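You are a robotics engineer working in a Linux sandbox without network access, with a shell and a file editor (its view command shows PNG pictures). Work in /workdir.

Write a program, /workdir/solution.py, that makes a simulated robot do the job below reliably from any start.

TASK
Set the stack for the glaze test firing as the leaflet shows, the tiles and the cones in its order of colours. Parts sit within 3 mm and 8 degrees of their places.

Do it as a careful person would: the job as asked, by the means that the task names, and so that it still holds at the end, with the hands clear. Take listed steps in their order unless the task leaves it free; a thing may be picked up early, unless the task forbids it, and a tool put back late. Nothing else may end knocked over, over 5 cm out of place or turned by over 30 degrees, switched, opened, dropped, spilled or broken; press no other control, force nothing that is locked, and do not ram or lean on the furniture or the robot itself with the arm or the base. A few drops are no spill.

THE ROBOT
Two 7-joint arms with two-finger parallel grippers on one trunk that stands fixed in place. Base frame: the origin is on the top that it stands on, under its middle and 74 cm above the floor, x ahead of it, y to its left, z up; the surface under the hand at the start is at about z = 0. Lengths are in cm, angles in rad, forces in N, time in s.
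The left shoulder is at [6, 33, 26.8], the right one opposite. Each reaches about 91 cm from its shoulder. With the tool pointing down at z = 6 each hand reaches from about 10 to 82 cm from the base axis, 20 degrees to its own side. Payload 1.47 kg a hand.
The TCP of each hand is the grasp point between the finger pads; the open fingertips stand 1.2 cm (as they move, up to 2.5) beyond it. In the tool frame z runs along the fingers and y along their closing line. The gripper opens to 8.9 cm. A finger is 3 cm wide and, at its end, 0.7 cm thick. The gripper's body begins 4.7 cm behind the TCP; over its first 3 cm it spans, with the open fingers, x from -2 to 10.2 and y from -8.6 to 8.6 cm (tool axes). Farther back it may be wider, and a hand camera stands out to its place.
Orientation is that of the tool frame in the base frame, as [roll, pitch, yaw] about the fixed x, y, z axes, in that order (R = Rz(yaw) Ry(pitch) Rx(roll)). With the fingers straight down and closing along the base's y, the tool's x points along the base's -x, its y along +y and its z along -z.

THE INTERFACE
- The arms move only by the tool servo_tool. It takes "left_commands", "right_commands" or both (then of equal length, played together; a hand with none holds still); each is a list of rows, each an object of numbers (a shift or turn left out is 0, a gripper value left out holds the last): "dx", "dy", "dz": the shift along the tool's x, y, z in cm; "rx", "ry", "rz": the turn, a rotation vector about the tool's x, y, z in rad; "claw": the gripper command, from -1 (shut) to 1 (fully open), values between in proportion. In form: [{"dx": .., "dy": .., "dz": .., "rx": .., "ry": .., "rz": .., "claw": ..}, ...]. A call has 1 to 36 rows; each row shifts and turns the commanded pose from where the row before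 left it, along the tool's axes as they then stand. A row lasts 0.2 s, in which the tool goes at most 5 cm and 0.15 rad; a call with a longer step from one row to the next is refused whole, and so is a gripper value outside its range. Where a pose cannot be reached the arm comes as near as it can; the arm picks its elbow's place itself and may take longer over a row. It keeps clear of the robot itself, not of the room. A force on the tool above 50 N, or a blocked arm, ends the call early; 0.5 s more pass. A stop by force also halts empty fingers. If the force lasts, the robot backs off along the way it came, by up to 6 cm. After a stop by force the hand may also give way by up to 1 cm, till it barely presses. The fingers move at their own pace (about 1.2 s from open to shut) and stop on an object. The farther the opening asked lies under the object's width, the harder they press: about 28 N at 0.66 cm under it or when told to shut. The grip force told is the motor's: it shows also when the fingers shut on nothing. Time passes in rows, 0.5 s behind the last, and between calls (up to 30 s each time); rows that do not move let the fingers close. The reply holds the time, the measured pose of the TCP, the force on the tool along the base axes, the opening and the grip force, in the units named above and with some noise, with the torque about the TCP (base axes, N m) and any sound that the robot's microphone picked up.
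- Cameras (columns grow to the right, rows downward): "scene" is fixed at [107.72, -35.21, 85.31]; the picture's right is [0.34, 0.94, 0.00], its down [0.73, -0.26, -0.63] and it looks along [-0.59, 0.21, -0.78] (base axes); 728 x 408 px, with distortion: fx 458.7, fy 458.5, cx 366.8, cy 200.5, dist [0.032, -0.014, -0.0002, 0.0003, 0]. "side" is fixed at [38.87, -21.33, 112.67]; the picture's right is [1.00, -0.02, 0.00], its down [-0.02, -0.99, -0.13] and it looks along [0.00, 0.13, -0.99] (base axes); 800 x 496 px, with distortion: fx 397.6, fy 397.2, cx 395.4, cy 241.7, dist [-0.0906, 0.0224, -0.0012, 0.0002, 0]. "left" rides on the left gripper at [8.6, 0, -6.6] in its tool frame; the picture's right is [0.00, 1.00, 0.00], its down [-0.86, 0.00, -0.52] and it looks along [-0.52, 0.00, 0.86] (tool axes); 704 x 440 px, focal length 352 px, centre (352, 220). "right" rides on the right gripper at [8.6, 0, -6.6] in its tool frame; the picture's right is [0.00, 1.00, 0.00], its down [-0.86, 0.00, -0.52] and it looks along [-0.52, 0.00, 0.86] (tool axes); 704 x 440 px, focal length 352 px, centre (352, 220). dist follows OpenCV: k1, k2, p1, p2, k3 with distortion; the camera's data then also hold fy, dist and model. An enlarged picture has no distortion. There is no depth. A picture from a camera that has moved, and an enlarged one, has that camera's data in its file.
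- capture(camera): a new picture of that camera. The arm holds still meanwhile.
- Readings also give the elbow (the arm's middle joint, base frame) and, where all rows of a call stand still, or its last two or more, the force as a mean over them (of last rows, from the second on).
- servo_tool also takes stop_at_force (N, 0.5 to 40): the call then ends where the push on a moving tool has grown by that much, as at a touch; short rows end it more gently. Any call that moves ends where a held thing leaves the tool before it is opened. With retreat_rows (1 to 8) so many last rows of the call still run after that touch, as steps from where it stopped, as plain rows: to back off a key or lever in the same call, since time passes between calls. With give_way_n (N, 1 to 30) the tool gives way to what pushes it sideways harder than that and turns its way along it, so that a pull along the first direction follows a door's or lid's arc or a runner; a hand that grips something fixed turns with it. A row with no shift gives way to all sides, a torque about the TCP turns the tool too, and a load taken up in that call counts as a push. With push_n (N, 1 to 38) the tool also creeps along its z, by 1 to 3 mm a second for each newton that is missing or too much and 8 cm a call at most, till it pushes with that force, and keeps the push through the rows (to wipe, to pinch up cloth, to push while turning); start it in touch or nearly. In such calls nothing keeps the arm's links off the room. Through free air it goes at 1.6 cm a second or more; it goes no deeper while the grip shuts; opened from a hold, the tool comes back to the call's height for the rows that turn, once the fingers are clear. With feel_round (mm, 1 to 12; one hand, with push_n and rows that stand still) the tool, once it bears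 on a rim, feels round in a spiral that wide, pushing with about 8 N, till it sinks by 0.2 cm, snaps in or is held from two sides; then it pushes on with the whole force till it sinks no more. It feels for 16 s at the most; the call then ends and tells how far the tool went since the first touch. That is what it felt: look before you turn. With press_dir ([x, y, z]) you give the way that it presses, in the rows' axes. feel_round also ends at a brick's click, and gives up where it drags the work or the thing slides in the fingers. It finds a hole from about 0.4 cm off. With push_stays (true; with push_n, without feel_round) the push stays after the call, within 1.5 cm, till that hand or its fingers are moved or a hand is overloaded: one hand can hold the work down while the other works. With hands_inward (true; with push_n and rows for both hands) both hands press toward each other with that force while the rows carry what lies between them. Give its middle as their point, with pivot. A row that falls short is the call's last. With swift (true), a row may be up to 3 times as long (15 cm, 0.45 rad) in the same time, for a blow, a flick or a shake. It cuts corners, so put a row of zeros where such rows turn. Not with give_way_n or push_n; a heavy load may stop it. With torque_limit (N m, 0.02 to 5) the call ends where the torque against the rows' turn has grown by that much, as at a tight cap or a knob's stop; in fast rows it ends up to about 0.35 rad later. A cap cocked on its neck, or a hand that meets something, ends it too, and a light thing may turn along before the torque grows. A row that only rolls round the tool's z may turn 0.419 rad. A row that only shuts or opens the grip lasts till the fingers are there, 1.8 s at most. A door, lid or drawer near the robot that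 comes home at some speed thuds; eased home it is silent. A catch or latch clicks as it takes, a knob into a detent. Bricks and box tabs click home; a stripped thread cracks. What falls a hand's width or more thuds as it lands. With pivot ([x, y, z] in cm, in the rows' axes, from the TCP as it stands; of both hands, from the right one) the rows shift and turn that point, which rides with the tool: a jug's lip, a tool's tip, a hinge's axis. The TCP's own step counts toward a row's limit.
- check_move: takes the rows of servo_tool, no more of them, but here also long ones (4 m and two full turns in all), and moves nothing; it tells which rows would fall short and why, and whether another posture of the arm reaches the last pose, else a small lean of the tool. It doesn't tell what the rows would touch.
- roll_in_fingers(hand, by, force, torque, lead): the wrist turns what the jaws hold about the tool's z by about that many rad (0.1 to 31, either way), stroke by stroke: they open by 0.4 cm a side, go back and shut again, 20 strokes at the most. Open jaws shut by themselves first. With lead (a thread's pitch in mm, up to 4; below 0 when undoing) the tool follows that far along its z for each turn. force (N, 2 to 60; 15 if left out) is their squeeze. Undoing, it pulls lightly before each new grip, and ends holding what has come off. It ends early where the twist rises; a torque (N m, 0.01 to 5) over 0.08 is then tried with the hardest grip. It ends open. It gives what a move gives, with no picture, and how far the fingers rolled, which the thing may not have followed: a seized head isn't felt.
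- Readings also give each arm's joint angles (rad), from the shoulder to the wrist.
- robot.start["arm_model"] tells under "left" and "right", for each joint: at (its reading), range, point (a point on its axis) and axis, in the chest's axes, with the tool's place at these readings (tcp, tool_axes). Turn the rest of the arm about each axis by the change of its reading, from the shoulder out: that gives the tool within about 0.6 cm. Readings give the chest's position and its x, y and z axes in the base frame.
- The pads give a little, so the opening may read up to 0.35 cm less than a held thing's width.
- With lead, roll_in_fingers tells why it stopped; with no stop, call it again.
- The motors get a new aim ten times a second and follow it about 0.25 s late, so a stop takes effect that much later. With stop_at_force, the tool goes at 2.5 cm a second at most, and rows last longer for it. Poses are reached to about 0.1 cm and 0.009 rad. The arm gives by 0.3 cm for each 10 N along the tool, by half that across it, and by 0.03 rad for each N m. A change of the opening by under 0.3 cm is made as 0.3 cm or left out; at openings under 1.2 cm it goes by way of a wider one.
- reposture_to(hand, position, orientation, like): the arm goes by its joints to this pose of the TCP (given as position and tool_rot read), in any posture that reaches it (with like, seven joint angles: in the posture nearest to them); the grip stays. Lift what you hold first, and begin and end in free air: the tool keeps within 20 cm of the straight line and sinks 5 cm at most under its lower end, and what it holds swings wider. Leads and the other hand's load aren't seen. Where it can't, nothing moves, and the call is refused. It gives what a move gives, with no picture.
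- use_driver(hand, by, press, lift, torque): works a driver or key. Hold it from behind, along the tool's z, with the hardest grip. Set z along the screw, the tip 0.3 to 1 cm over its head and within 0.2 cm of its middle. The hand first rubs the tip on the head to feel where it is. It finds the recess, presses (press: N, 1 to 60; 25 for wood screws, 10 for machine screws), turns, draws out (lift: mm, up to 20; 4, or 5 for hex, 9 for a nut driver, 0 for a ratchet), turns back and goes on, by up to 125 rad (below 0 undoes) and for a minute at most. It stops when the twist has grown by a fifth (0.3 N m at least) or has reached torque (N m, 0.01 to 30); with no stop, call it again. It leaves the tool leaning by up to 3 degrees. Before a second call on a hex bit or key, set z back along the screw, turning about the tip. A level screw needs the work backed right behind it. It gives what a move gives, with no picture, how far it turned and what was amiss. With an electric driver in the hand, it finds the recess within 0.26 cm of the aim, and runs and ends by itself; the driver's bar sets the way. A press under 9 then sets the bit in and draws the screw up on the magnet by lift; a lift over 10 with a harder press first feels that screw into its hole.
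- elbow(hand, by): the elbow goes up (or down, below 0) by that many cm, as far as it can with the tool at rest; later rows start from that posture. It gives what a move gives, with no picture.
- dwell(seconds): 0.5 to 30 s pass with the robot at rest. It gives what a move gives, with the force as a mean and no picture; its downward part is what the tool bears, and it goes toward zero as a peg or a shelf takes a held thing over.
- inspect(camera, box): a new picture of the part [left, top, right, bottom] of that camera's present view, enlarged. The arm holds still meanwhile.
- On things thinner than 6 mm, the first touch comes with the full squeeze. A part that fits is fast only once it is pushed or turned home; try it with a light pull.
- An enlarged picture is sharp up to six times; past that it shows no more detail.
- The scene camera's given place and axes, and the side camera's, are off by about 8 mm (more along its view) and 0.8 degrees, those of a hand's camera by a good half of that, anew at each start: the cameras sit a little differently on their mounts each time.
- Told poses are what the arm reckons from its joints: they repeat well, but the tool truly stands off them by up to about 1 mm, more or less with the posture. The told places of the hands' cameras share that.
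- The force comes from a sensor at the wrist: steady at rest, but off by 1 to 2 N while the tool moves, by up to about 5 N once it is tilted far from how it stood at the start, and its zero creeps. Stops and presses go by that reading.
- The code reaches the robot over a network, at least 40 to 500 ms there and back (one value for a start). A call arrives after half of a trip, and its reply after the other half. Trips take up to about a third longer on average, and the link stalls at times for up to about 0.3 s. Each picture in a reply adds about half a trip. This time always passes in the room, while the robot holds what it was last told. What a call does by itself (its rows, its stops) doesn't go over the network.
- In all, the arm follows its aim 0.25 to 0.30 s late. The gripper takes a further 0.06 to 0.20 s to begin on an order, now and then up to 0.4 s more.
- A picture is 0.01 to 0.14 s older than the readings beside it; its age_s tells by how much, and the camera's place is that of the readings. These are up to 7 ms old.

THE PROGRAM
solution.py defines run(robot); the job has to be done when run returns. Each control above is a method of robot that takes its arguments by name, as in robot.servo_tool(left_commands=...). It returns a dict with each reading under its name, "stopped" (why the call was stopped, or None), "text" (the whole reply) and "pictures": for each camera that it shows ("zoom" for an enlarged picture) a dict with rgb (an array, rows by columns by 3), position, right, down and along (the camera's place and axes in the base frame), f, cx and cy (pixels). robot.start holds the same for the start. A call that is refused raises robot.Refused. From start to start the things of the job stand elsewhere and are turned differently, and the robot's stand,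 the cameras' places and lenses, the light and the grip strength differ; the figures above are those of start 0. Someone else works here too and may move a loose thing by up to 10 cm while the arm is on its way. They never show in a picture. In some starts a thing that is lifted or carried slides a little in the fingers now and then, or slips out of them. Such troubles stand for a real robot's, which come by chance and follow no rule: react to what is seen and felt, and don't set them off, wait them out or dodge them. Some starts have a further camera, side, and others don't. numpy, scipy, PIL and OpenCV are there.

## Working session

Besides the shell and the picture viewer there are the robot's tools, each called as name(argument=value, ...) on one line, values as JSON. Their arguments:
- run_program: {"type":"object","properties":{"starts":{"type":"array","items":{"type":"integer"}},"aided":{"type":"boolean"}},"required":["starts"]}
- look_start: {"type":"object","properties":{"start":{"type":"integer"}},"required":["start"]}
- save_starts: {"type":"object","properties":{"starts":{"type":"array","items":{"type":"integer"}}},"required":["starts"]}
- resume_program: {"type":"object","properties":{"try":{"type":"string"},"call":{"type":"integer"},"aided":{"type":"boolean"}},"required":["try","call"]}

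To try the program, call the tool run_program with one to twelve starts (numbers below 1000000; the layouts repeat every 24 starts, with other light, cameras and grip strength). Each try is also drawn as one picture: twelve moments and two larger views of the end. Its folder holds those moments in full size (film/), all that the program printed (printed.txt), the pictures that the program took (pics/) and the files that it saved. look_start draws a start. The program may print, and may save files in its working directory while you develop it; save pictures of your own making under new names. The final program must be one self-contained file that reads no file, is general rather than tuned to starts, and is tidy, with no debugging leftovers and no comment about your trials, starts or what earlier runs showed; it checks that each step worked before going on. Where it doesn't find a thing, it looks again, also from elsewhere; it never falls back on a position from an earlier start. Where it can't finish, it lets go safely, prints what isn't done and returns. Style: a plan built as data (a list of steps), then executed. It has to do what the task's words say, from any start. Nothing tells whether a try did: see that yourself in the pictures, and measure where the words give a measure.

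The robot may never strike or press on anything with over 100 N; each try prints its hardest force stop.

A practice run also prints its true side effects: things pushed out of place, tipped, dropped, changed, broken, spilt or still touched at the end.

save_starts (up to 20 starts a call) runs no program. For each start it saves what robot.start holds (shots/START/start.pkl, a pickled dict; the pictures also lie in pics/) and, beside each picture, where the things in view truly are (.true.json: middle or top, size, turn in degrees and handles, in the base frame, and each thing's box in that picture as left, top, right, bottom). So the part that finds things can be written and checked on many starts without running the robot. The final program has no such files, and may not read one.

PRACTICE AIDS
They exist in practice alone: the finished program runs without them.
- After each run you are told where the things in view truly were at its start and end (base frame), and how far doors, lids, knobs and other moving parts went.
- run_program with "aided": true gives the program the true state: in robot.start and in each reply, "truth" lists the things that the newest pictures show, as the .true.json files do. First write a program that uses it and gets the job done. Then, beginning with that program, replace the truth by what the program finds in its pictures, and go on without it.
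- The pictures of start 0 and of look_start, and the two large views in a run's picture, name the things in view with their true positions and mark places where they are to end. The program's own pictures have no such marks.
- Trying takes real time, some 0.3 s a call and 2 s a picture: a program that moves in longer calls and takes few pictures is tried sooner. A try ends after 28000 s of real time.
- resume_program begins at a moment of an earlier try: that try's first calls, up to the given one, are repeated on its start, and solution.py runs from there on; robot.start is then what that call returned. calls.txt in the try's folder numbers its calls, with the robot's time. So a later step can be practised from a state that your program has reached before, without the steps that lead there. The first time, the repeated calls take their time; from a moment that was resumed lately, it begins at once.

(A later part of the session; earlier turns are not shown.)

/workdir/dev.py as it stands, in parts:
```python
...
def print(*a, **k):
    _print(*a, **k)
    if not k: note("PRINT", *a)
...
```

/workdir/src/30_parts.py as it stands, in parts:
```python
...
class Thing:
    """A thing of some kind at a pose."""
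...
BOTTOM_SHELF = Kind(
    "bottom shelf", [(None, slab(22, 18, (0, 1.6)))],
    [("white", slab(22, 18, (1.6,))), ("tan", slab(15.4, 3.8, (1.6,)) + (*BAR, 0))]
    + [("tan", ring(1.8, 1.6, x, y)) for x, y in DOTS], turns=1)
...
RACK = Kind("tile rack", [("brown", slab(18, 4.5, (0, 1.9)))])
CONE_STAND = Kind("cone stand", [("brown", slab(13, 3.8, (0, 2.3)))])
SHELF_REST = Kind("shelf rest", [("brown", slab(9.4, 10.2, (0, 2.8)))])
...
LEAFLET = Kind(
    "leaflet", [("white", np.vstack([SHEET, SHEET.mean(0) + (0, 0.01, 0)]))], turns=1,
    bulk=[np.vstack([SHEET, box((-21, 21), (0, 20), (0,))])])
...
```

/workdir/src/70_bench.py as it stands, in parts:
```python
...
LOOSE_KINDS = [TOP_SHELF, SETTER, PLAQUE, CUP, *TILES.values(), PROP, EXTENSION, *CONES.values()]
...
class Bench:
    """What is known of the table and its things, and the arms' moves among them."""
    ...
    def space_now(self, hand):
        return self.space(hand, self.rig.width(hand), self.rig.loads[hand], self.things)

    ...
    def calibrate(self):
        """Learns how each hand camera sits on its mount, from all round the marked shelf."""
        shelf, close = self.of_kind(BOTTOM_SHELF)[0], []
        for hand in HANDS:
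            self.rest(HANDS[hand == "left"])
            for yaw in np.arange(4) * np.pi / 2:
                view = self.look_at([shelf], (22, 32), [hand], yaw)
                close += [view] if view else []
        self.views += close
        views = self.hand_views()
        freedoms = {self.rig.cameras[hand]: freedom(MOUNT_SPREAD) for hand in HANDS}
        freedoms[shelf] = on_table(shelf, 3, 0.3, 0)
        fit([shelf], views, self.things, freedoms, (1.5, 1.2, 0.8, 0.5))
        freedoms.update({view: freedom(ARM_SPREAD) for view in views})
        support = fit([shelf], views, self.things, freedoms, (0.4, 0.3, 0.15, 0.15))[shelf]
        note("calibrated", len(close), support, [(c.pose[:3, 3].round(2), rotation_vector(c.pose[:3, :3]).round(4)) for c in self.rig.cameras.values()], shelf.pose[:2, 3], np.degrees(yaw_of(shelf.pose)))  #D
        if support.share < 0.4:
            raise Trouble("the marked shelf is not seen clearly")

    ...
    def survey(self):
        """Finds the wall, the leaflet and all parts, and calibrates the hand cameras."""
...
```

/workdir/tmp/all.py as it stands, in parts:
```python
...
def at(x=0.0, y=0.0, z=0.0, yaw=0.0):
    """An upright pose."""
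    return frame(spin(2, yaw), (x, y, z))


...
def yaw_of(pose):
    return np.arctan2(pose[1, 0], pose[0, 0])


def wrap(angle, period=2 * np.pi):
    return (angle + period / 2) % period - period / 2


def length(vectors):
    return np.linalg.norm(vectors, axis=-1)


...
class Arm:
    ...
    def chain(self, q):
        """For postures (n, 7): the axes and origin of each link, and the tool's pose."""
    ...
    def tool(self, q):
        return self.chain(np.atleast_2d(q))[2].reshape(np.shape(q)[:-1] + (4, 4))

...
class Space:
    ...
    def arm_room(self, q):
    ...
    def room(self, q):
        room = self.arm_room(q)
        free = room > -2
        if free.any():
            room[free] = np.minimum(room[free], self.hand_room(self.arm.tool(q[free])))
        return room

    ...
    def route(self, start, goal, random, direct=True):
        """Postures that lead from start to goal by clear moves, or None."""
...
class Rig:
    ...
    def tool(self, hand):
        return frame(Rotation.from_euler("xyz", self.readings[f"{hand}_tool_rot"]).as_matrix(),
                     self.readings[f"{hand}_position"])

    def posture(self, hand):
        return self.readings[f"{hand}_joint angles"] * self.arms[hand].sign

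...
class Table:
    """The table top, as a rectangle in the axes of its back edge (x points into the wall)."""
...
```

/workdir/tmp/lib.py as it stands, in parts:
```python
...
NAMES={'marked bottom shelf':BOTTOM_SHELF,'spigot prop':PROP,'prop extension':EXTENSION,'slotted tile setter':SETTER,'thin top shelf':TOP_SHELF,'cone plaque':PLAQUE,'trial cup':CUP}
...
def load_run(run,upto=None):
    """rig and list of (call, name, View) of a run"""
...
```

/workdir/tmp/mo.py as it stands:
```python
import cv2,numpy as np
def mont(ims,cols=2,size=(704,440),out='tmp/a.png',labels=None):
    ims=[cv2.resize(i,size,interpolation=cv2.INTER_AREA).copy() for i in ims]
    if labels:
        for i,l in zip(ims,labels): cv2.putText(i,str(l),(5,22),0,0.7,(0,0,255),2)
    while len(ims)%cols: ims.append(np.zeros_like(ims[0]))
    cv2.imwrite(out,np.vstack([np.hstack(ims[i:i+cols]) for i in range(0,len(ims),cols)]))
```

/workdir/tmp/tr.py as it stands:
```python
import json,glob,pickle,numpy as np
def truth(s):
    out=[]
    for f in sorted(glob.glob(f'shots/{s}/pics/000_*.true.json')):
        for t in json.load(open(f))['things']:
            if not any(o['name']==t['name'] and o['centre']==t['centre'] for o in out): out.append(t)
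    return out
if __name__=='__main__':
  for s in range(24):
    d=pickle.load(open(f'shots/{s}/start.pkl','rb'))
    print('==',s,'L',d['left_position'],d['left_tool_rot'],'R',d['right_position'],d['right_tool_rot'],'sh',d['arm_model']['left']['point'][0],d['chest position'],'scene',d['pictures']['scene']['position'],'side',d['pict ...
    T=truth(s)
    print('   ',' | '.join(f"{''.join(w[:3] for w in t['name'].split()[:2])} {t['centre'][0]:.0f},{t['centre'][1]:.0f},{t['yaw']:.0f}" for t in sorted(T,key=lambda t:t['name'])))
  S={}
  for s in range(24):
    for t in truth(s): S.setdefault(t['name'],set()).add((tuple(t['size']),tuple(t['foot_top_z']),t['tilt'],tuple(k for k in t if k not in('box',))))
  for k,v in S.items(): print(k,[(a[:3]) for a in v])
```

run_program(starts=[0,1,2,3,4,5,6,7,8,9,10,11])

```text
start 0: the program ran to its end; ended at 71 s after 41 calls; force stops 0; side effects: none; picture: runs/009_start0/film.png
truly, at the start (base frame, cm): marked bottom shelf middle [35.4, -5.6, 0.8], turned 92.0 degrees; spigot prop middle [5.8, -7.4, 3.0], turned -79.0 degrees; prop extension middle [49.5, 15.2, 1.4], turned 164.0 degrees; spigot prop middle [31.4, -24.9, 3.0], turned -48.0 degrees; prop extension middle [9.3, -14.5, 1.4], turned 173.0 degrees; spigot prop middle [3.7, 7.9, 3.0], turned 34.0 degrees; prop extension middle [19.6, 29.1, 1.4], turned 22.0 degrees; slotted tile setter middle [15.6, 8.1, 1.0], turned 13.0 degrees; blue trial tile middle [18.6, 15.3, 3.6], turned -1.0 degrees; green trial tile middle [24.4, 15.3, 3.6], turned -1.0 degrees; red trial tile middle [12.8, 15.4, 3.6], turned -1.0 degrees; thin top shelf middle [68.7, 9.4, 3.3], turned 0.0 degrees; cone plaque middle [59.2, -11.4, 0.8], turned 86.0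 degrees; yellow witness cone middle [84.6, 0.4, 3.0], turned -110.0 degrees; pink witness cone middle [87.5, -5.1, 3.0], turned -107.0 degrees; grey witness cone middle [68.7, -17.6, 3.0], turned 33.0 degrees
truly, at the end (base frame, cm): marked bottom shelf middle [35.4, -5.6, 0.8], turned 92.0 degrees; spigot prop middle [5.8, -7.4, 3.0], turned -79.0 degrees; prop extension middle [49.5, 15.2, 1.4], turned 164.0 degrees; spigot prop middle [31.4, -24.9, 3.0], turned -48.0 degrees; prop extension middle [9.3, -14.5, 1.4], turned 173.0 degrees; spigot prop middle [3.7, 7.9, 3.0], turned 34.0 degrees; prop extension middle [19.6, 29.1, 1.4], turned 22.0 degrees; slotted tile setter middle [15.6, 8.1, 1.0], turned 13.0 degrees; blue trial tile middle [18.6, 15.3, 3.6], turned -1.0 degrees; green trial tile middle [24.4, 15.3, 3.6], turned -1.0 degrees; red trial tile middle [12.8, 15.4, 3.6], turned -1.0 degrees; thin top shelf middle [68.7, 9.4, 3.3], turned 0.0 degrees; cone plaque middle [59.2, -11.4, 0.8], turned 86.0 degrees; yellow witness cone middle [84.6, 0.4, 3.0], turned -110.0 degrees; pink witness cone middle [87.5, -5.1, 3.0], turned -107.0 degrees; grey witness cone middle [68.7, -17.6, 3.0], turned 33.0 degrees
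sim 71 real 154 cpu 25 calls 40

start 1: the program ran to its end; ended at 104 s after 46 calls; force stops 0; side effects: none; picture: runs/009_start1/film.png
truly, at the start (base frame, cm): marked bottom shelf middle [33.0, 1.2, 0.8], turned -97.0 degrees; spigot prop middle [15.3, 20.2, 3.0], turned -176.0 degrees; prop extension middle [8.2, 41.0, 1.4], turned 42.0 degrees; spigot prop middle [54.9, 33.6, 3.0], turned -92.0 degrees; prop extension middle [18.8, 3.7, 1.4], turned 166.0 degrees; spigot prop middle [29.1, 17.9, 3.0], turned 103.0 degrees; prop extension middle [22.7, 19.4, 1.4], turned 139.0 degrees; slotted tile setter middle [35.6, 41.4, 1.0], turned 18.0 degrees; blue trial tile middle [44.4, 24.2, 3.6], turned -88.0 degrees; green trial tile middle [44.6, 18.4, 3.6], turned -88.0 degrees; red trial tile middle [44.2, 30.0, 3.6], turned -88.0 degrees; thin top shelf middle [39.2, -28.0, 3.3], turned -91.0 degrees; cone plaque middle [14.2, -17.1, 0.8], turned -138.0 degrees; yellow witness cone middle [37.6, -45.2, 3.0], turned 66.0 degrees; pink witness cone middle [22.6, -23.7, 3.0], turned -78.0 degrees; grey witness cone middle [17.3, -34.5, 3.0], turned 94.0 degrees
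truly, at the end (base frame, cm): marked bottom shelf middle [33.0, 1.2, 0.8], turned -97.0 degrees; spigot prop middle [15.3, 20.2, 3.0], turned -176.0 degrees; prop extension middle [8.2, 41.0, 1.4], turned 42.0 degrees; spigot prop middle [54.9, 33.6, 3.0], turned -92.0 degrees; prop extension middle [18.8, 3.7, 1.4], turned 166.0 degrees; spigot prop middle [29.1, 17.9, 3.0], turned 103.0 degrees; prop extension middle [22.7, 19.4, 1.4], turned 139.0 degrees; slotted tile setter middle [35.6, 41.4, 1.0], turned 18.0 degrees; blue trial tile middle [44.4, 24.2, 3.6], turned -88.0 degrees; green trial tile middle [44.6, 18.4, 3.6], turned -88.0 degrees; red trial tile middle [44.2, 30.0, 3.6], turned -88.0 degrees; thin top shelf middle [39.2, -28.0, 3.3], turned -91.0 degrees; cone plaque middle [14.2, -17.1, 0.8], turned -138.0 degrees; yellow witness cone middle [37.6, -45.2, 3.0], turned 66.0 degrees; pink witness cone middle [22.6, -23.7, 3.0], turned -78.0 degrees; grey witness cone middle [17.3, -34.5, 3.0], turned 94.0 degrees
Choosing another viewpoint: no clear way for the right arm.
sim 104 real 192 cpu 31 calls 46

start 2: the program ran to its end; ended at 91 s after 36 calls; force stops 0; side effects: none; picture: runs/009_start2/film.png
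truly, at the start (base frame, cm): marked bottom shelf middle [26.9, 2.2, 0.8], turned -6.0 degrees; spigot prop middle [13.6, 22.5, 3.0], turned -160.0 degrees; prop extension middle [43.6, -4.2, 1.4], turned 50.0 degrees; spigot prop middle [53.4, 39.5, 3.0], turned -112.0 degrees; prop extension middle [13.7, 42.6, 1.4], turned -83.0 degrees; spigot prop middle [35.2, 36.0, 3.0], turned 149.0 degrees; prop extension middle [9.1, 12.8, 1.4], turned 74.0 degrees; slotted tile setter middle [35.1, 23.0, 1.0], turned -87.0 degrees; blue trial tile middle [43.5, 21.3, 3.6], turned -88.0 degrees; green trial tile middle [43.7, 15.5, 3.6], turned -88.0 degrees; red trial tile middle [43.3, 27.1, 3.6], turned -88.0 degrees; thin top shelf middle [37.0, -27.3, 3.3], turned -94.0 degrees; cone plaque middle [20.8, -15.0, 0.8], turned -47.0 degrees; yellow witness cone middle [6.6, -21.8, 3.0], turned -157.0 degrees; pink witness cone middle [29.9, -44.4, 3.0], turned -29.0 degrees; grey witness cone middle [17.0, -35.6, 3.0], turned 90.0 degrees
truly, at the end (base frame, cm): marked bottom shelf middle [26.9, 2.2, 0.8], turned -6.0 degrees; spigot prop middle [13.6, 22.5, 3.0], turned -160.0 degrees; prop extension middle [43.6, -4.2, 1.4], turned 50.0 degrees; spigot prop middle [53.4, 39.5, 3.0], turned -112.0 degrees; prop extension middle [13.7, 42.6, 1.4], turned -83.0 degrees; spigot prop middle [35.2, 36.0, 3.0], turned 149.0 degrees; prop extension middle [9.1, 12.8, 1.4], turned 74.0 degrees; slotted tile setter middle [35.1, 23.0, 1.0], turned -87.0 degrees; blue trial tile middle [43.5, 21.3, 3.6], turned -88.0 degrees; green trial tile middle [43.7, 15.5, 3.6], turned -88.0 degrees; red trial tile middle [43.3, 27.1, 3.6], turned -88.0 degrees; thin top shelf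 middle [37.0, -27.3, 3.3], turned -94.0 degrees; cone plaque middle [20.8, -15.0, 0.8], turned -47.0 degrees; yellow witness cone middle [6.6, -21.8, 3.0], turned -157.0 degrees; pink witness cone middle [29.9, -44.4, 3.0], turned -29.0 degrees; grey witness cone middle [17.0, -35.6, 3.0], turned 90.0 degrees
sim 90 real 165 cpu 24 calls 36

start 3: the program ran to its end; ended at 89 s after 45 calls; force stops 0; side effects: none; picture: runs/009_start3/film.png
truly, at the start (base frame, cm): marked bottom shelf middle [25.1, -1.3, 0.8], turned 164.0 degrees; spigot prop middle [52.4, 26.0, 3.0], turned -30.0 degrees; prop extension middle [44.3, -3.0, 1.4], turned 97.0 degrees; spigot prop middle [6.1, 7.8, 3.0], turned 16.0 degrees; prop extension middle [30.2, 40.2, 1.4], turned 104.0 degrees; spigot prop middle [39.6, 41.7, 3.0], turned 35.0 degrees; prop extension middle [43.1, 7.0, 1.4], turned 174.0 degrees; slotted tile setter middle [36.0, 24.6, 1.0], turned -94.0 degrees; blue trial tile middle [42.9, 21.3, 3.6], turned -92.0 degrees; green trial tile middle [42.7, 15.5, 3.6], turned -92.0 degrees; red trial tile middle [43.1, 27.1, 3.6], turned -92.0 degrees; thin top shelf middle [39.8, -28.1, 3.3], turned -87.0 degrees; cone plaque middle [16.2, -23.1, 0.8], turned -5.0 degrees; yellow witness cone middle [22.2, -28.1, 3.0], turned 99.0 degrees; pink witness cone middle [16.1, -48.6, 3.0], turned -92.0 degrees; grey witness cone middle [24.1, -16.4, 3.0], turned -31.0 degrees
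truly, at the end (base frame, cm): marked bottom shelf middle [25.1, -1.3, 0.8], turned 164.0 degrees; spigot prop middle [52.4, 26.0, 3.0], turned -30.0 degrees; prop extension middle [44.3, -3.0, 1.4], turned 97.0 degrees; spigot prop middle [6.1, 7.8, 3.0], turned 16.0 degrees; prop extension middle [30.2, 40.2, 1.4], turned 104.0 degrees; spigot prop middle [39.6, 41.7, 3.0], turned 35.0 degrees; prop extension middle [43.1, 7.0, 1.4], turned 174.0 degrees; slotted tile setter middle [36.0, 24.6, 1.0], turned -94.0 degrees; blue trial tile middle [42.9, 21.3, 3.6], turned -92.0 degrees; green trial tile middle [42.7, 15.5, 3.6], turned -92.0 degrees; red trial tile middle [43.1, 27.1, 3.6], turned -92.0 degrees; thin top shelf middle [39.8, -28.1, 3.3], turned -87.0 degrees; cone plaque middle [16.2, -23.1, 0.8], turned -5.0 degrees; yellow witness cone middle [22.2, -28.1, 3.0], turned 99.0 degrees; pink witness cone middle [16.1, -48.6, 3.0], turned -92.0 degrees; grey witness cone middle [24.1, -16.4, 3.0], turned -31.0 degrees
sim 88 real 161 cpu 25 calls 44

start 4: the program ran to its end; ended at 102 s after 48 calls; force stops 0; side effects: none; picture: runs/009_start4/film.png
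truly, at the start (base frame, cm): marked bottom shelf middle [29.7, -18.4, 0.8], turned -92.0 degrees; spigot prop middle [15.1, -14.0, 3.0], turned 110.0 degrees; prop extension middle [43.0, -29.4, 1.4], turned 49.0 degrees; spigot prop middle [9.6, -6.5, 3.0], turned -91.0 degrees; prop extension middle [43.7, 23.1, 1.4], turned -54.0 degrees; spigot prop middle [58.7, 9.3, 3.0], turned 83.0 degrees; prop extension middle [36.9, 21.1, 1.4], turned 165.0 degrees; slotted tile setter middle [31.2, 5.6, 1.0], turned -129.0 degrees; blue trial tile middle [44.7, 9.4, 3.6], turned -96.0 degrees; green trial tile middle [44.2, 3.6, 3.6], turned -96.0 degrees; red trial tile middle [45.3, 15.2, 3.6], turned -96.0 degrees; thin top shelf middle [37.4, -46.2, 3.3], turned -102.0 degrees; cone plaque middle [20.3, -38.4, 0.8], turned -53.0 degrees; yellow witness cone middle [35.9, -62.5, 3.0], turned -22.0 degrees; pink witness cone middle [10.3, -18.8, 3.0], turned 50.0 degrees; grey witness cone middle [10.7, -58.2, 3.0], turned 150.0 degrees
truly, at the end (base frame, cm): marked bottom shelf middle [29.7, -18.4, 0.8], turned -92.0 degrees; spigot prop middle [15.1, -14.0, 3.0], turned 110.0 degrees; prop extension middle [43.0, -29.4, 1.4], turned 49.0 degrees; spigot prop middle [9.6, -6.5, 3.0], turned -91.0 degrees; prop extension middle [43.7, 23.1, 1.4], turned -54.0 degrees; spigot prop middle [58.7, 9.3, 3.0], turned 83.0 degrees; prop extension middle [36.9, 21.1, 1.4], turned 165.0 degrees; slotted tile setter middle [31.2, 5.6, 1.0], turned -129.0 degrees; blue trial tile middle [44.7, 9.4, 3.6], turned -96.0 degrees; green trial tile middle [44.2, 3.6, 3.6], turned -96.0 degrees; red trial tile middle [45.3, 15.2, 3.6], turned -96.0 degrees; thin top shelf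 middle [37.4, -46.2, 3.3], turned -102.0 degrees; cone plaque middle [20.3, -38.4, 0.8], turned -53.0 degrees; yellow witness cone middle [35.9, -62.5, 3.0], turned -22.0 degrees; pink witness cone middle [10.3, -18.8, 3.0], turned 50.0 degrees; grey witness cone middle [10.7, -58.2, 3.0], turned 150.0 degrees
sim 102 real 182 cpu 25 calls 47

start 5: the program ran to its end; ended at 74 s after 35 calls; force stops 0; side effects: none; picture: runs/009_start5/film.png
truly, at the start (base frame, cm): marked bottom shelf middle [31.1, 0.7, 0.8], turned -89.0 degrees; spigot prop middle [11.8, 23.0, 3.0], turned 37.0 degrees; prop extension middle [5.8, -7.7, 1.4], turned -150.0 degrees; spigot prop middle [36.1, 42.8, 3.0], turned -74.0 degrees; prop extension middle [25.6, 30.5, 1.4], turned -38.0 degrees; spigot prop middle [20.9, 40.8, 3.0], turned -154.0 degrees; prop extension middle [61.6, 26.1, 1.4], turned 149.0 degrees; slotted tile setter middle [30.5, 18.7, 1.0], turned 167.0 degrees; blue trial tile middle [43.4, 26.1, 3.6], turned -95.0 degrees; green trial tile middle [42.9, 20.3, 3.6], turned -95.0 degrees; red trial tile middle [44.0, 31.9, 3.6], turned -95.0 degrees; thin top shelf middle [39.1, -29.0, 3.3], turned -88.0 degrees; cone plaque middle [22.2, -20.4, 0.8], turned 101.0 degrees; yellow witness cone middle [15.4, -13.8, 3.0], turned 115.0 degrees; pink witness cone middle [43.6, -15.8, 3.0], turned 150.0 degrees; grey witness cone middle [20.9, -48.6, 3.0], turned 52.0 degrees
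truly, at the end (base frame, cm): marked bottom shelf middle [31.1, 0.7, 0.8], turned -89.0 degrees; spigot prop middle [11.8, 23.0, 3.0], turned 37.0 degrees; prop extension middle [5.8, -7.7, 1.4], turned -150.0 degrees; spigot prop middle [36.1, 42.8, 3.0], turned -74.0 degrees; prop extension middle [25.6, 30.5, 1.4], turned -38.0 degrees; spigot prop middle [20.9, 40.8, 3.0], turned -154.0 degrees; prop extension middle [61.6, 26.1, 1.4], turned 149.0 degrees; slotted tile setter middle [30.5, 18.7, 1.0], turned 167.0 degrees; blue trial tile middle [43.4, 26.1, 3.6], turned -95.0 degrees; green trial tile middle [42.9, 20.3, 3.6], turned -95.0 degrees; red trial tile middle [44.0, 31.9, 3.6], turned -95.0 degrees; thin top shelf middle [39.1, -29.0, 3.3], turned -88.0 degrees; cone plaque middle [22.2, -20.4, 0.8], turned 101.0 degrees; yellow witness cone middle [15.4, -13.8, 3.0], turned 115.0 degrees; pink witness cone middle [43.6, -15.8, 3.0], turned 150.0 degrees; grey witness cone middle [20.9, -48.6, 3.0], turned 52.0 degrees
sim 74 real 150 cpu 24 calls 35

start 6: the program ran to its end; ended at 78 s after 38 calls; force stops 0; side effects: none; picture: runs/009_start6/film.png
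truly, at the start (base frame, cm): marked bottom shelf middle [32.1, -0.6, 0.8], turned -89.0 degrees; spigot prop middle [45.2, 7.0, 3.0], turned -172.0 degrees; prop extension middle [33.5, 37.2, 1.4], turned -53.0 degrees; spigot prop middle [55.8, 23.8, 3.0], turned -97.0 degrees; prop extension middle [6.5, 23.4, 1.4], turned 137.0 degrees; spigot prop middle [12.4, 4.3, 3.0], turned 55.0 degrees; prop extension middle [20.2, 32.4, 1.4], turned 177.0 degrees; slotted tile setter middle [27.9, 25.8, 1.0], turned -85.0 degrees; blue trial tile middle [43.9, 24.1, 3.6], turned -89.0 degrees; green trial tile middle [44.0, 18.3, 3.6], turned -89.0 degrees; red trial tile middle [43.8, 29.9, 3.6], turned -89.0 degrees; thin top shelf middle [36.1, -29.6, 3.3], turned -93.0 degrees; cone plaque middle [21.1, -20.6, 0.8], turned -118.0 degrees; yellow witness cone middle [12.1, -3.3, 3.0], turned 176.0 degrees; pink witness cone middle [18.3, 3.3, 3.0], turned 135.0 degrees; grey witness cone middle [33.3, -48.3, 3.0], turned 111.0 degrees
truly, at the end (base frame, cm): marked bottom shelf middle [32.1, -0.6, 0.8], turned -89.0 degrees; spigot prop middle [45.2, 7.0, 3.0], turned -172.0 degrees; prop extension middle [33.5, 37.2, 1.4], turned -53.0 degrees; spigot prop middle [55.8, 23.8, 3.0], turned -97.0 degrees; prop extension middle [6.5, 23.4, 1.4], turned 137.0 degrees; spigot prop middle [12.4, 4.3, 3.0], turned 55.0 degrees; prop extension middle [20.2, 32.4, 1.4], turned 177.0 degrees; slotted tile setter middle [27.9, 25.8, 1.0], turned -85.0 degrees; blue trial tile middle [43.9, 24.1, 3.6], turned -89.0 degrees; green trial tile middle [44.0, 18.3, 3.6], turned -89.0 degrees; red trial tile middle [43.8, 29.9, 3.6], turned -89.0 degrees; thin top shelf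 middle [36.1, -29.6, 3.3], turned -93.0 degrees; cone plaque middle [21.1, -20.6, 0.8], turned -118.0 degrees; yellow witness cone middle [12.1, -3.3, 3.0], turned 176.0 degrees; pink witness cone middle [18.3, 3.3, 3.0], turned 135.0 degrees; grey witness cone middle [33.3, -48.3, 3.0], turned 111.0 degrees
sim 77 real 148 cpu 28 calls 38

start 7: the program ran to its end; ended at 83 s after 37 calls; force stops 0; side effects: none; picture: runs/009_start7/film.png
truly, at the start (base frame, cm): marked bottom shelf middle [24.3, 9.4, 0.8], turned 1.0 degrees; spigot prop middle [25.6, 24.6, 3.0], turned 12.0 degrees; prop extension middle [48.8, -3.2, 1.4], turned 90.0 degrees; spigot prop middle [48.8, 49.8, 3.0], turned 111.0 degrees; prop extension middle [24.8, 47.9, 1.4], turned -177.0 degrees; spigot prop middle [25.9, 34.6, 3.0], turned 89.0 degrees; prop extension middle [7.7, 22.4, 1.4], turned -35.0 degrees; slotted tile setter middle [36.5, 36.2, 1.0], turned 86.0 degrees; blue trial tile middle [44.5, 23.3, 3.6], turned -90.0 degrees; green trial tile middle [44.5, 17.5, 3.6], turned -90.0 degrees; red trial tile middle [44.4, 29.1, 3.6], turned -90.0 degrees; thin top shelf middle [38.6, -23.7, 3.3], turned -93.0 degrees; cone plaque middle [30.9, -42.6, 0.8], turned -87.0 degrees; yellow witness cone middle [31.8, -5.3, 3.0], turned 88.0 degrees; pink witness cone middle [27.4, -10.1, 3.0], turned 167.0 degrees; grey witness cone middle [7.4, -5.9, 3.0], turned -79.0 degrees
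truly, at the end (base frame, cm): marked bottom shelf middle [24.3, 9.4, 0.8], turned 1.0 degrees; spigot prop middle [25.6, 24.6, 3.0], turned 12.0 degrees; prop extension middle [48.8, -3.2, 1.4], turned 90.0 degrees; spigot prop middle [48.8, 49.8, 3.0], turned 111.0 degrees; prop extension middle [24.8, 47.9, 1.4], turned -177.0 degrees; spigot prop middle [25.9, 34.6, 3.0], turned 89.0 degrees; prop extension middle [7.7, 22.4, 1.4], turned -35.0 degrees; slotted tile setter middle [36.5, 36.2, 1.0], turned 86.0 degrees; blue trial tile middle [44.5, 23.3, 3.6], turned -90.0 degrees; green trial tile middle [44.5, 17.5, 3.6], turned -90.0 degrees; red trial tile middle [44.4, 29.1, 3.6], turned -90.0 degrees; thin top shelf middle [38.6, -23.7, 3.3], turned -93.0 degrees; cone plaque middle [30.9, -42.6, 0.8], turned -87.0 degrees; yellow witness cone middle [31.8, -5.3, 3.0], turned 88.0 degrees; pink witness cone middle [27.4, -10.1, 3.0], turned 167.0 degrees; grey witness cone middle [7.4, -5.9, 3.0], turned -79.0 degrees
sim 82 real 146 cpu 24 calls 37

start 8: the program ran to its end; ended at 77 s after 44 calls; force stops 0; side effects: none; picture: runs/009_start8/film.png
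truly, at the start (base frame, cm): marked bottom shelf middle [57.1, -3.7, 0.8], turned 74.0 degrees; spigot prop middle [40.6, -19.4, 3.0], turned 19.0 degrees; prop extension middle [36.0, 0.6, 1.4], turned -72.0 degrees; spigot prop middle [25.5, 2.1, 3.0], turned -98.0 degrees; prop extension middle [31.7, 9.1, 1.4], turned -30.0 degrees; spigot prop middle [35.1, 21.4, 3.0], turned -87.0 degrees; prop extension middle [28.9, -21.2, 1.4], turned -28.0 degrees; slotted tile setter middle [29.8, -7.5, 1.0], turned 25.0 degrees; blue trial tile middle [32.7, 15.2, 3.6], turned 2.0 degrees; green trial tile middle [38.5, 15.4, 3.6], turned 2.0 degrees; red trial tile middle [26.9, 15.1, 3.6], turned 2.0 degrees; thin top shelf middle [85.2, 5.2, 3.3], turned 4.0 degrees; cone plaque middle [73.9, -22.3, 0.8], turned -104.0 degrees; yellow witness cone middle [76.2, 17.0, 3.0], turned -77.0 degrees; pink witness cone middle [93.7, -26.1, 3.0], turned 169.0 degrees; grey witness cone middle [85.7, -22.8, 3.0], turned 89.0 degrees
truly, at the end (base frame, cm): marked bottom shelf middle [57.1, -3.7, 0.8], turned 74.0 degrees; spigot prop middle [40.6, -19.4, 3.0], turned 19.0 degrees; prop extension middle [36.0, 0.6, 1.4], turned -72.0 degrees; spigot prop middle [25.5, 2.1, 3.0], turned -98.0 degrees; prop extension middle [31.7, 9.1, 1.4], turned -30.0 degrees; spigot prop middle [35.1, 21.4, 3.0], turned -87.0 degrees; prop extension middle [28.9, -21.2, 1.4], turned -28.0 degrees; slotted tile setter middle [29.8, -7.5, 1.0], turned 25.0 degrees; blue trial tile middle [32.7, 15.2, 3.6], turned 2.0 degrees; green trial tile middle [38.5, 15.4, 3.6], turned 2.0 degrees; red trial tile middle [26.9, 15.1, 3.6], turned 2.0 degrees; thin top shelf middle [85.2, 5.2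, 3.3], turned 4.0 degrees; cone plaque middle [73.9, -22.3, 0.8], turned -104.0 degrees; yellow witness cone middle [76.2, 17.0, 3.0], turned -77.0 degrees; pink witness cone middle [93.7, -26.1, 3.0], turned 169.0 degrees; grey witness cone middle [85.7, -22.8, 3.0], turned 89.0 degrees
Choosing another viewpoint: no clear way for the left arm.
sim 77 real 162 cpu 25 calls 44

start 9: the program ran to its end; ended at 54 s after 28 calls; force stops 0; side effects: none; picture: runs/009_start9/film.png
truly, at the start (base frame, cm): marked bottom shelf middle [57.7, 3.7, 0.8], turned 0.0 degrees; spigot prop middle [20.3, 5.3, 3.0], turned 29.0 degrees; prop extension middle [36.1, 29.0, 1.4], turned -68.0 degrees; spigot prop middle [34.0, -20.7, 3.0], turned 168.0 degrees; prop extension middle [49.0, -15.0, 1.4], turned -140.0 degrees; spigot prop middle [24.1, -4.6, 3.0], turned -41.0 degrees; prop extension middle [53.4, -24.0, 1.4], turned 101.0 degrees; slotted tile setter middle [35.8, -1.7, 1.0], turned -18.0 degrees; blue trial tile middle [31.1, 15.8, 3.6], turned 3.0 degrees; green trial tile middle [36.9, 16.1, 3.6], turned 3.0 degrees; red trial tile middle [25.3, 15.5, 3.6], turned 3.0 degrees; thin top shelf middle [84.4, 8.2, 3.3], turned -5.0 degrees; cone plaque middle [81.2, -15.3, 0.8], turned 114.0 degrees; yellow witness cone middle [79.4, -6.3, 3.0], turned 28.0 degrees; pink witness cone middle [61.5, -19.0, 3.0], turned 2.0 degrees; grey witness cone middle [74.2, -14.3, 3.0], turned -32.0 degrees
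truly, at the end (base frame, cm): marked bottom shelf middle [57.7, 3.7, 0.8], turned 0.0 degrees; spigot prop middle [20.3, 5.3, 3.0], turned 29.0 degrees; prop extension middle [36.1, 29.0, 1.4], turned -68.0 degrees; spigot prop middle [34.0, -20.7, 3.0], turned 168.0 degrees; prop extension middle [49.0, -15.0, 1.4], turned -140.0 degrees; spigot prop middle [24.1, -4.6, 3.0], turned -41.0 degrees; prop extension middle [53.4, -24.0, 1.4], turned 101.0 degrees; slotted tile setter middle [35.8, -1.7, 1.0], turned -18.0 degrees; blue trial tile middle [31.1, 15.8, 3.6], turned 3.0 degrees; green trial tile middle [36.9, 16.1, 3.6], turned 3.0 degrees; red trial tile middle [25.3, 15.5, 3.6], turned 3.0 degrees; thin top shelf middle [84.4, 8.2, 3.3], turned -5.0 degrees; cone plaque middle [81.2, -15.3, 0.8], turned 114.0 degrees; yellow witness cone middle [79.4, -6.3, 3.0], turned 28.0 degrees; pink witness cone middle [61.5, -19.0, 3.0], turned 2.0 degrees; grey witness cone middle [74.2, -14.3, 3.0], turned -32.0 degrees
~~~~~~~~~^^
  File "solution.py", line 1427, in calibrate
    self.rest(HANDS[hand == "left"])
    ~~~~~~~~~^^^^^^^^^^^^^^^^^^^^^^^
  File "solution.py", line 1461, in rest
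    self.travel(hand, self.rests[hand])
    ~~~~~~~~~~~^^^^^^^^^^^^^^^^^^^^^^^^
  File "solution.py", line 1294, in travel
    raise Trouble(f"no clear way for the {hand} arm")
<run_path>.Trouble: no clear way for the left arm

sim 54 real 93 cpu 10 calls 28

start 10: the program ran to its end; ended at 110 s after 46 calls; force stops 0; side effects: none; picture: runs/009_start10/film.png
truly, at the start (base frame, cm): marked bottom shelf middle [45.6, -5.1, 0.8], turned -90.0 degrees; spigot prop middle [41.4, 10.8, 3.0], turned -51.0 degrees; prop extension middle [32.7, 30.5, 1.4], turned 29.0 degrees; spigot prop middle [13.1, 10.1, 3.0], turned 78.0 degrees; prop extension middle [7.8, 3.0, 1.4], turned 68.0 degrees; spigot prop middle [11.0, 22.7, 3.0], turned 69.0 degrees; prop extension middle [50.2, 11.1, 1.4], turned -8.0 degrees; slotted tile setter middle [24.0, -3.0, 1.0], turned -119.0 degrees; blue trial tile middle [26.6, 12.7, 3.6], turned -2.0 degrees; green trial tile middle [32.4, 12.5, 3.6], turned -2.0 degrees; red trial tile middle [20.8, 12.9, 3.6], turned -2.0 degrees; thin top shelf middle [80.9, 7.2, 3.3], turned 14.0 degrees; cone plaque middle [71.5, -11.8, 0.8], turned 86.0 degrees; yellow witness cone middle [52.5, -20.8, 3.0], turned -95.0 degrees; pink witness cone middle [59.6, -20.3, 3.0], turned 179.0 degrees; grey witness cone middle [86.1, -15.6, 3.0], turned 103.0 degrees
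truly, at the end (base frame, cm): marked bottom shelf middle [45.6, -5.1, 0.8], turned -90.0 degrees; spigot prop middle [41.4, 10.8, 3.0], turned -51.0 degrees; prop extension middle [32.7, 30.5, 1.4], turned 29.0 degrees; spigot prop middle [13.1, 10.1, 3.0], turned 78.0 degrees; prop extension middle [7.8, 3.0, 1.4], turned 68.0 degrees; spigot prop middle [11.0, 22.7, 3.0], turned 69.0 degrees; prop extension middle [50.2, 11.1, 1.4], turned -8.0 degrees; slotted tile setter middle [24.0, -3.0, 1.0], turned -119.0 degrees; blue trial tile middle [26.6, 12.7, 3.6], turned -2.0 degrees; green trial tile middle [32.4, 12.5, 3.6], turned -2.0 degrees; red trial tile middle [20.8, 12.9, 3.6], turned -2.0 degrees; thin top shelf middle [80.9, 7.2, 3.3], turned 14.0 degrees; cone plaque middle [71.5, -11.8, 0.8], turned 86.0 degrees; yellow witness cone middle [52.5, -20.8, 3.0], turned -95.0 degrees; pink witness cone middle [59.6, -20.3, 3.0], turned 179.0 degrees; grey witness cone middle [86.1, -15.6, 3.0], turned 103.0 degrees
Choosing another viewpoint: no clear way for the left arm.
Choosing another viewpoint: no clear way for the left arm.
sim 110 real 202 cpu 28 calls 46

start 11: the program ran to its end; ended at 72 s after 36 calls; force stops 0; side effects: none; picture: runs/009_start11/film.png
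truly, at the start (base frame, cm): marked bottom shelf middle [35.3, 10.7, 0.8], turned -104.0 degrees; spigot prop middle [51.4, 47.5, 3.0], turned -134.0 degrees; prop extension middle [12.5, 40.0, 1.4], turned -166.0 degrees; spigot prop middle [15.4, 11.2, 3.0], turned 142.0 degrees; prop extension middle [38.8, 51.5, 1.4], turned -75.0 degrees; spigot prop middle [18.1, 47.4, 3.0], turned -159.0 degrees; prop extension middle [19.7, 33.1, 1.4], turned 37.0 degrees; slotted tile setter middle [32.8, 43.8, 1.0], turned 89.0 degrees; blue trial tile middle [43.8, 36.3, 3.6], turned -97.0 degrees; green trial tile middle [43.1, 30.6, 3.6], turned -97.0 degrees; red trial tile middle [44.6, 42.1, 3.6], turned -97.0 degrees; thin top shelf middle [39.5, -17.3, 3.3], turned -91.0 degrees; cone plaque middle [12.7, -0.6, 0.8], turned -103.0 degrees; yellow witness cone middle [18.4, -13.4, 3.0], turned 31.0 degrees; pink witness cone middle [8.1, -19.1, 3.0], turned 45.0 degrees; grey witness cone middle [36.6, -32.3, 3.0], turned -3.0 degrees
truly, at the end (base frame, cm): marked bottom shelf middle [35.3, 10.7, 0.8], turned -104.0 degrees; spigot prop middle [51.4, 47.5, 3.0], turned -134.0 degrees; spigot prop middle [15.4, 11.2, 3.0], turned 142.0 degrees; prop extension middle [38.8, 51.5, 1.4], turned -75.0 degrees; spigot prop middle [18.1, 47.4, 3.0], turned -159.0 degrees; prop extension middle [19.7, 33.1, 1.4], turned 37.0 degrees; slotted tile setter middle [32.8, 43.8, 1.0], turned 89.0 degrees; blue trial tile middle [43.8, 36.3, 3.6], turned -97.0 degrees; green trial tile middle [43.1, 30.6, 3.6], turned -97.0 degrees; red trial tile middle [44.6, 42.1, 3.6], turned -97.0 degrees; thin top shelf middle [39.5, -17.3, 3.3], turned -91.0 degrees; cone plaque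 middle [12.7, -0.6, 0.8], turned -103.0 degrees; yellow witness cone middle [18.4, -13.4, 3.0], turned 31.0 degrees; pink witness cone middle [8.1, -19.1, 3.0], turned 45.0 degrees; grey witness cone middle [36.6, -32.3, 3.0], turned -3.0 degrees; trial cup middle [30.8, 60.6, 2.7], turned -102.0 degrees
sim 72 real 143 cpu 25 calls 36
```

```bash
cd /workdir && cat >> tmp/lib.py <<'EOF'
KINDS={k.name:k for k in [BOTTOM_SHELF,LEAFLET,RACK,CONE_STAND,SHELF_REST,*LOOSE_KINDS]}
def true_pose(t):
    k=NAMES[t['name']];c=t['centre'];P=at(c[0],c[1],t['foot_top_z'][0],np.radians(t['yaw']))
    return k,P
EOF
cat > tmp/e1.py <<'EOF'
from lib import *
import os
for d in sorted(glob.glob(f'runs/{sys.argv[1]}_start*'),key=lambda d:int(d.split('start')[1])):
    s=int(d.split('start')[1]);S=pickle.load(open(d+'/survey.pkl','rb'));T=[(KINDS[n],p) for n,p in S['things']]
    err=[]
    for t in truth(s%24):
        k,P=true_pose(t);c=[p for kk,p in T if kk is k]
        if not c: err.append((99,k.name));continue
        e=min(length((p@at(y=.26 if k.turns==3 else 0)@at(yaw=a)@at(y=0))[:2,3]-P[:2,3]) if k.turns!=3 else length((p@at(yaw=a)@at(y=.26))[:2,3]-P[:2,3]) for p in c for a in (0,2.094,4.189))
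        ya=0 if not k.turns else abs(np.degrees(wrap(yaw_of(c[0])-yaw_of(P),2*np.pi/k.turns)))
        err.append((round(e,2),k.name,round(ya,1)))
    L=open(d+'/log.txt').read().splitlines()
    sc=[(float(x.split(',')[-1]),l.split('add ')[1].split(' [')[0]) for l in L if '] add ' in l for x in __import__('re').findall(r'\(([^()]*)\)',l)]
    print(s,len(T),sorted(err)[-2:],'yaw',max(e[2:] for e in err),'lowest',sorted(sc)[:2],'empty',[l.split('add ')[1] for l in L if l.endswith('[]')],[l.split('calibrated')[1][:28] for l in L if 'calibrated' in l],L[-2].split(']',1)[1][:90].replace(' tile','').replace(' cone',''))
EOF
python tmp/e1.py 009
```

```text
0 21 [(0.08, 'extension', 0), (0.08, 'prop', 0)] yaw (0.5,) lowest [(1.06, 'cone stand'), (1.3, 'red tile')] empty [] [' 8 Support(share=0.956971955']  order {'ypg': 0.91, 'ygp': 0.36, 'pyg': 0.0, 'pgy': 0.0, 'gyp': 0.0, 'gpy': 0.0}
1 21 [(0.08, 'yellow cone', 0.6), (0.13, 'extension', 0)] yaw (0.8,) lowest [(1.17, 'leaflet'), (1.2, 'bottom shelf')] empty [] [' 8 Support(share=0.956456357']  order {'ypg': 0.92, 'ygp': 0.36, 'pyg': 0.02, 'pgy': 0.0, 'gyp': 0.0, 'gpy': 0.0}
2 21 [(0.09, 'prop', 0), (0.66, 'setter', 0.0)] yaw (0.9,) lowest [(1.25, 'cone stand'), (1.32, 'setter')] empty [] [' 8 Support(share=0.959388369']  order {'ypg': 0.92, 'ygp': 0.36, 'pyg': 0.01, 'pgy': 0.0, 'gyp': 0.0, 'gpy': 0.0}
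3 21 [(0.18, 'prop', 0), (0.19, 'setter', 0.4)] yaw (1.7,) lowest [(1.02, 'leaflet'), (1.12, 'bottom shelf')] empty [] [' 8 Support(share=0.950388447']  order {'ypg': 0.92, 'ygp': 0.36, 'pyg': 0.01, 'pgy': 0.0, 'gyp': 0.0, 'gpy': 0.0}
4 21 [(0.11, 'green tile', 0.1), (0.11, 'setter', 0.0)] yaw (2.3,) lowest [(0.89, 'bottom shelf'), (1.08, 'cone stand')] empty [] [' 8 Support(share=0.968735788']  order {'ypg': 0.92, 'ygp': 0.35, 'pyg': 0.02, 'pgy': 0.0, 'gyp': 0.0, 'gpy': 0.0}
5 21 [(0.15, 'red tile', 0.6), (0.17, 'prop', 0)] yaw (1.4,) lowest [(0.95, 'bottom shelf'), (1.14, 'red tile')] empty [] [' 8 Support(share=0.932617978']  order {'ypg': 0.92, 'ygp': 0.38, 'pyg': 0.02, 'pgy': 0.0, 'gyp': 0.0, 'gpy': 0.0}
6 21 [(0.12, 'prop', 0), (0.13, 'red tile', 1.6)] yaw (1.6,) lowest [(0.9, 'bottom shelf'), (1.09, 'leaflet')] empty [] [' 8 Support(share=0.938897071']  order {'ypg': 0.92, 'ygp': 0.35, 'pyg': 0.01, 'pgy': 0.0, 'gyp': 0.0, 'gpy': 0.0}
7 21 [(0.12, 'extension', 0), (0.15, 'prop', 0)] yaw (0.7,) lowest [(0.89, 'bottom shelf'), (0.94, 'leaflet')] empty [] [' 8 Support(share=0.960576219']  order {'ypg': 0.91, 'ygp': 0.34, 'pyg': 0.02, 'pgy': 0.0, 'gyp': 0.0, 'gpy': 0.0}
8 21 [(0.15, 'pink cone', 1.8), (0.17, 'yellow cone', 0.5)] yaw (1.8,) lowest [(0.74, 'bottom shelf'), (1.05, 'leaflet')] empty [] [' 8 Support(share=0.955967322']  order {'ypg': 0.91, 'ygp': 0.37, 'pyg': 0.0, 'pgy': 0.0, 'gyp': 0.0, 'gpy': 0.0}Traceback (most recent call last):
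  File "/workdir/tmp/e1.py", line 14, in <module>
    print(s,len(T),sorted(err)[-2:],'yaw',max(e[2:] for e in err),'lowest',sorted(sc)[:2],'empty',[l.split('add ')[1] for l in L if l.endswith('[]')],[l.split('calibrated')[1][:28] for l in L if 'calibrated' in l],L[-2].split(']',1)[1][:90].replace(' tile','').replace(' cone',''))
                                                                                                                                                                                                                      ~~~~~~~~~~~~~~~~~~^^^
IndexError: list index out of range
```

```bash
cd /workdir && sed -i "s/,L\[-2\].split.*$/)/" tmp/e1.py && python tmp/e1.py 009 | tail -3; cat >> tmp/lib.py <<'EOF'
def load_bench(run,upto=None,survey=None):
    rig,vs=load_run(run,upto); b=Bench(rig); S=pickle.load(open(f'/workdir/runs/{survey or run}/survey.pkl','rb'))
    b.things=[Thing(KINDS[n],p) for n,p in S['things']]; b.table=Table(*S['table']); b.rests=S['rests']; b.floor=0.
    for n,(p,t) in S['cams'].items(): rig.cameras[n].pose=p; rig.cameras[n].table=t
    b.views=[v for _,_,v in vs]; b.first_views={n:v for _,n,v in vs[:3]}
    for v,p in zip(b.views,S['views']): v.pose=p
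    return b
EOF
cat > tmp/t21.py <<'EOF'
from lib import *
b=load_bench('009_start9');b.floor=7
sp=b.space_now('left');q=b.rig.posture('left');g=b.rests['left']
print(q,g,b.rig.posture('right'),b.rests['right'],b.table.edge[:3,3])
a=sp.arm
for x in (q,g): print(a.tool(x)[:3,3],a.chain(x[None])[1][0,3:5],sp.arm_room(x[None]),sp.room(x[None]))
print(b.rig.tool('right')[:3,3])
for i in range(4):
    t=time.time();r=sp.route(q,g,b.random);print(r and len(r),time.time()-t)
EOF
python tmp/t21.py; grep -h "no clear" -B2 runs/009_start{1,8,10}/log.txt
```

```text
9 2 [(99, 'top shelf'), (99, 'yellow cone')] yaw (0.3,) lowest [(1.09, 'leaflet'), (1.14, 'bottom shelf')] empty [] []
10 21 [(0.15, 'pink cone', 1.0), (0.16, 'extension', 0)] yaw (2.4,) lowest [(1.0, 'bottom shelf'), (1.1, 'leaflet')] empty [] [' 8 Support(share=0.950562899']
11 21 [(0.09, 'yellow cone', 0.4), (0.1, 'grey cone', 0.2)] yaw (0.7,) lowest [(0.98, 'bottom shelf'), (1.11, 'red tile')] empty [] [' 8 Support(share=0.950629935']
[-0.051  0.586 -0.489  1.477  0.241  1.143 -1.782] [ 1.876 -1.603 -0.62   2.074 -0.539  2.52   1.347] [-2.208  1.023  2.508  2.145 -0.731  1.681 -2.402] [-1.247  1.581  2.747  2.036 -1.204  2.515 -1.885] [ 0. 46.  0.]
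[61.624  7.192 16.853] [[25.908 29.496 48.654]
 [55.667 12.274 41.46 ]] [4.8] [2.6]
[27.067 27.118 33.959] [[17.734  5.823 30.109]
 [33.803 20.115 57.884]] [4.315] [2.6]
[ 37.74 -44.91  39.57]
None 0.5174996852874756
None 0.4574260711669922
None 0.4360382556915283
None 0.4613323211669922
[21 t44 c11] add leaflet [(54.62, 2.97, -0.0, -91.9, 1.17)]
[21 t44 c13] add bottom shelf [(33.08, 0.91, 0.17, -97.4, 1.2)]
[33 t68 c16] PRINT Choosing another viewpoint: no clear way for the right arm.
--
[13 t18 c5] table 90.0 [ -37. -129.] [46.  8.] [2147, 0, 0, 0]
[13 t18 c5] cover 5 0.211
[13 t18 c5] PRINT Choosing another viewpoint: no clear way for the left arm.
--
[7 t11 c4] table 90.0 [ -38. -120.] [47. 19.] [2399, 0, 0, 0]
[7 t11 c4] cover 5 0.191
[7 t11 c4] PRINT Choosing another viewpoint: no clear way for the left arm.
--
[41 t87 c27] add cone stand [(84.8, -7.13, -0.19, 0.0, 1.12)]
[41 t87 c27] order {'rgb': 0.0, 'rbg': 0.0, 'grb': 0.0, 'gbr': 0.0, 'brg': 0.0, 'bgr': 0.0}
[41 t87 c28] PRINT Choosing another viewpoint: no clear way for the left arm.
```

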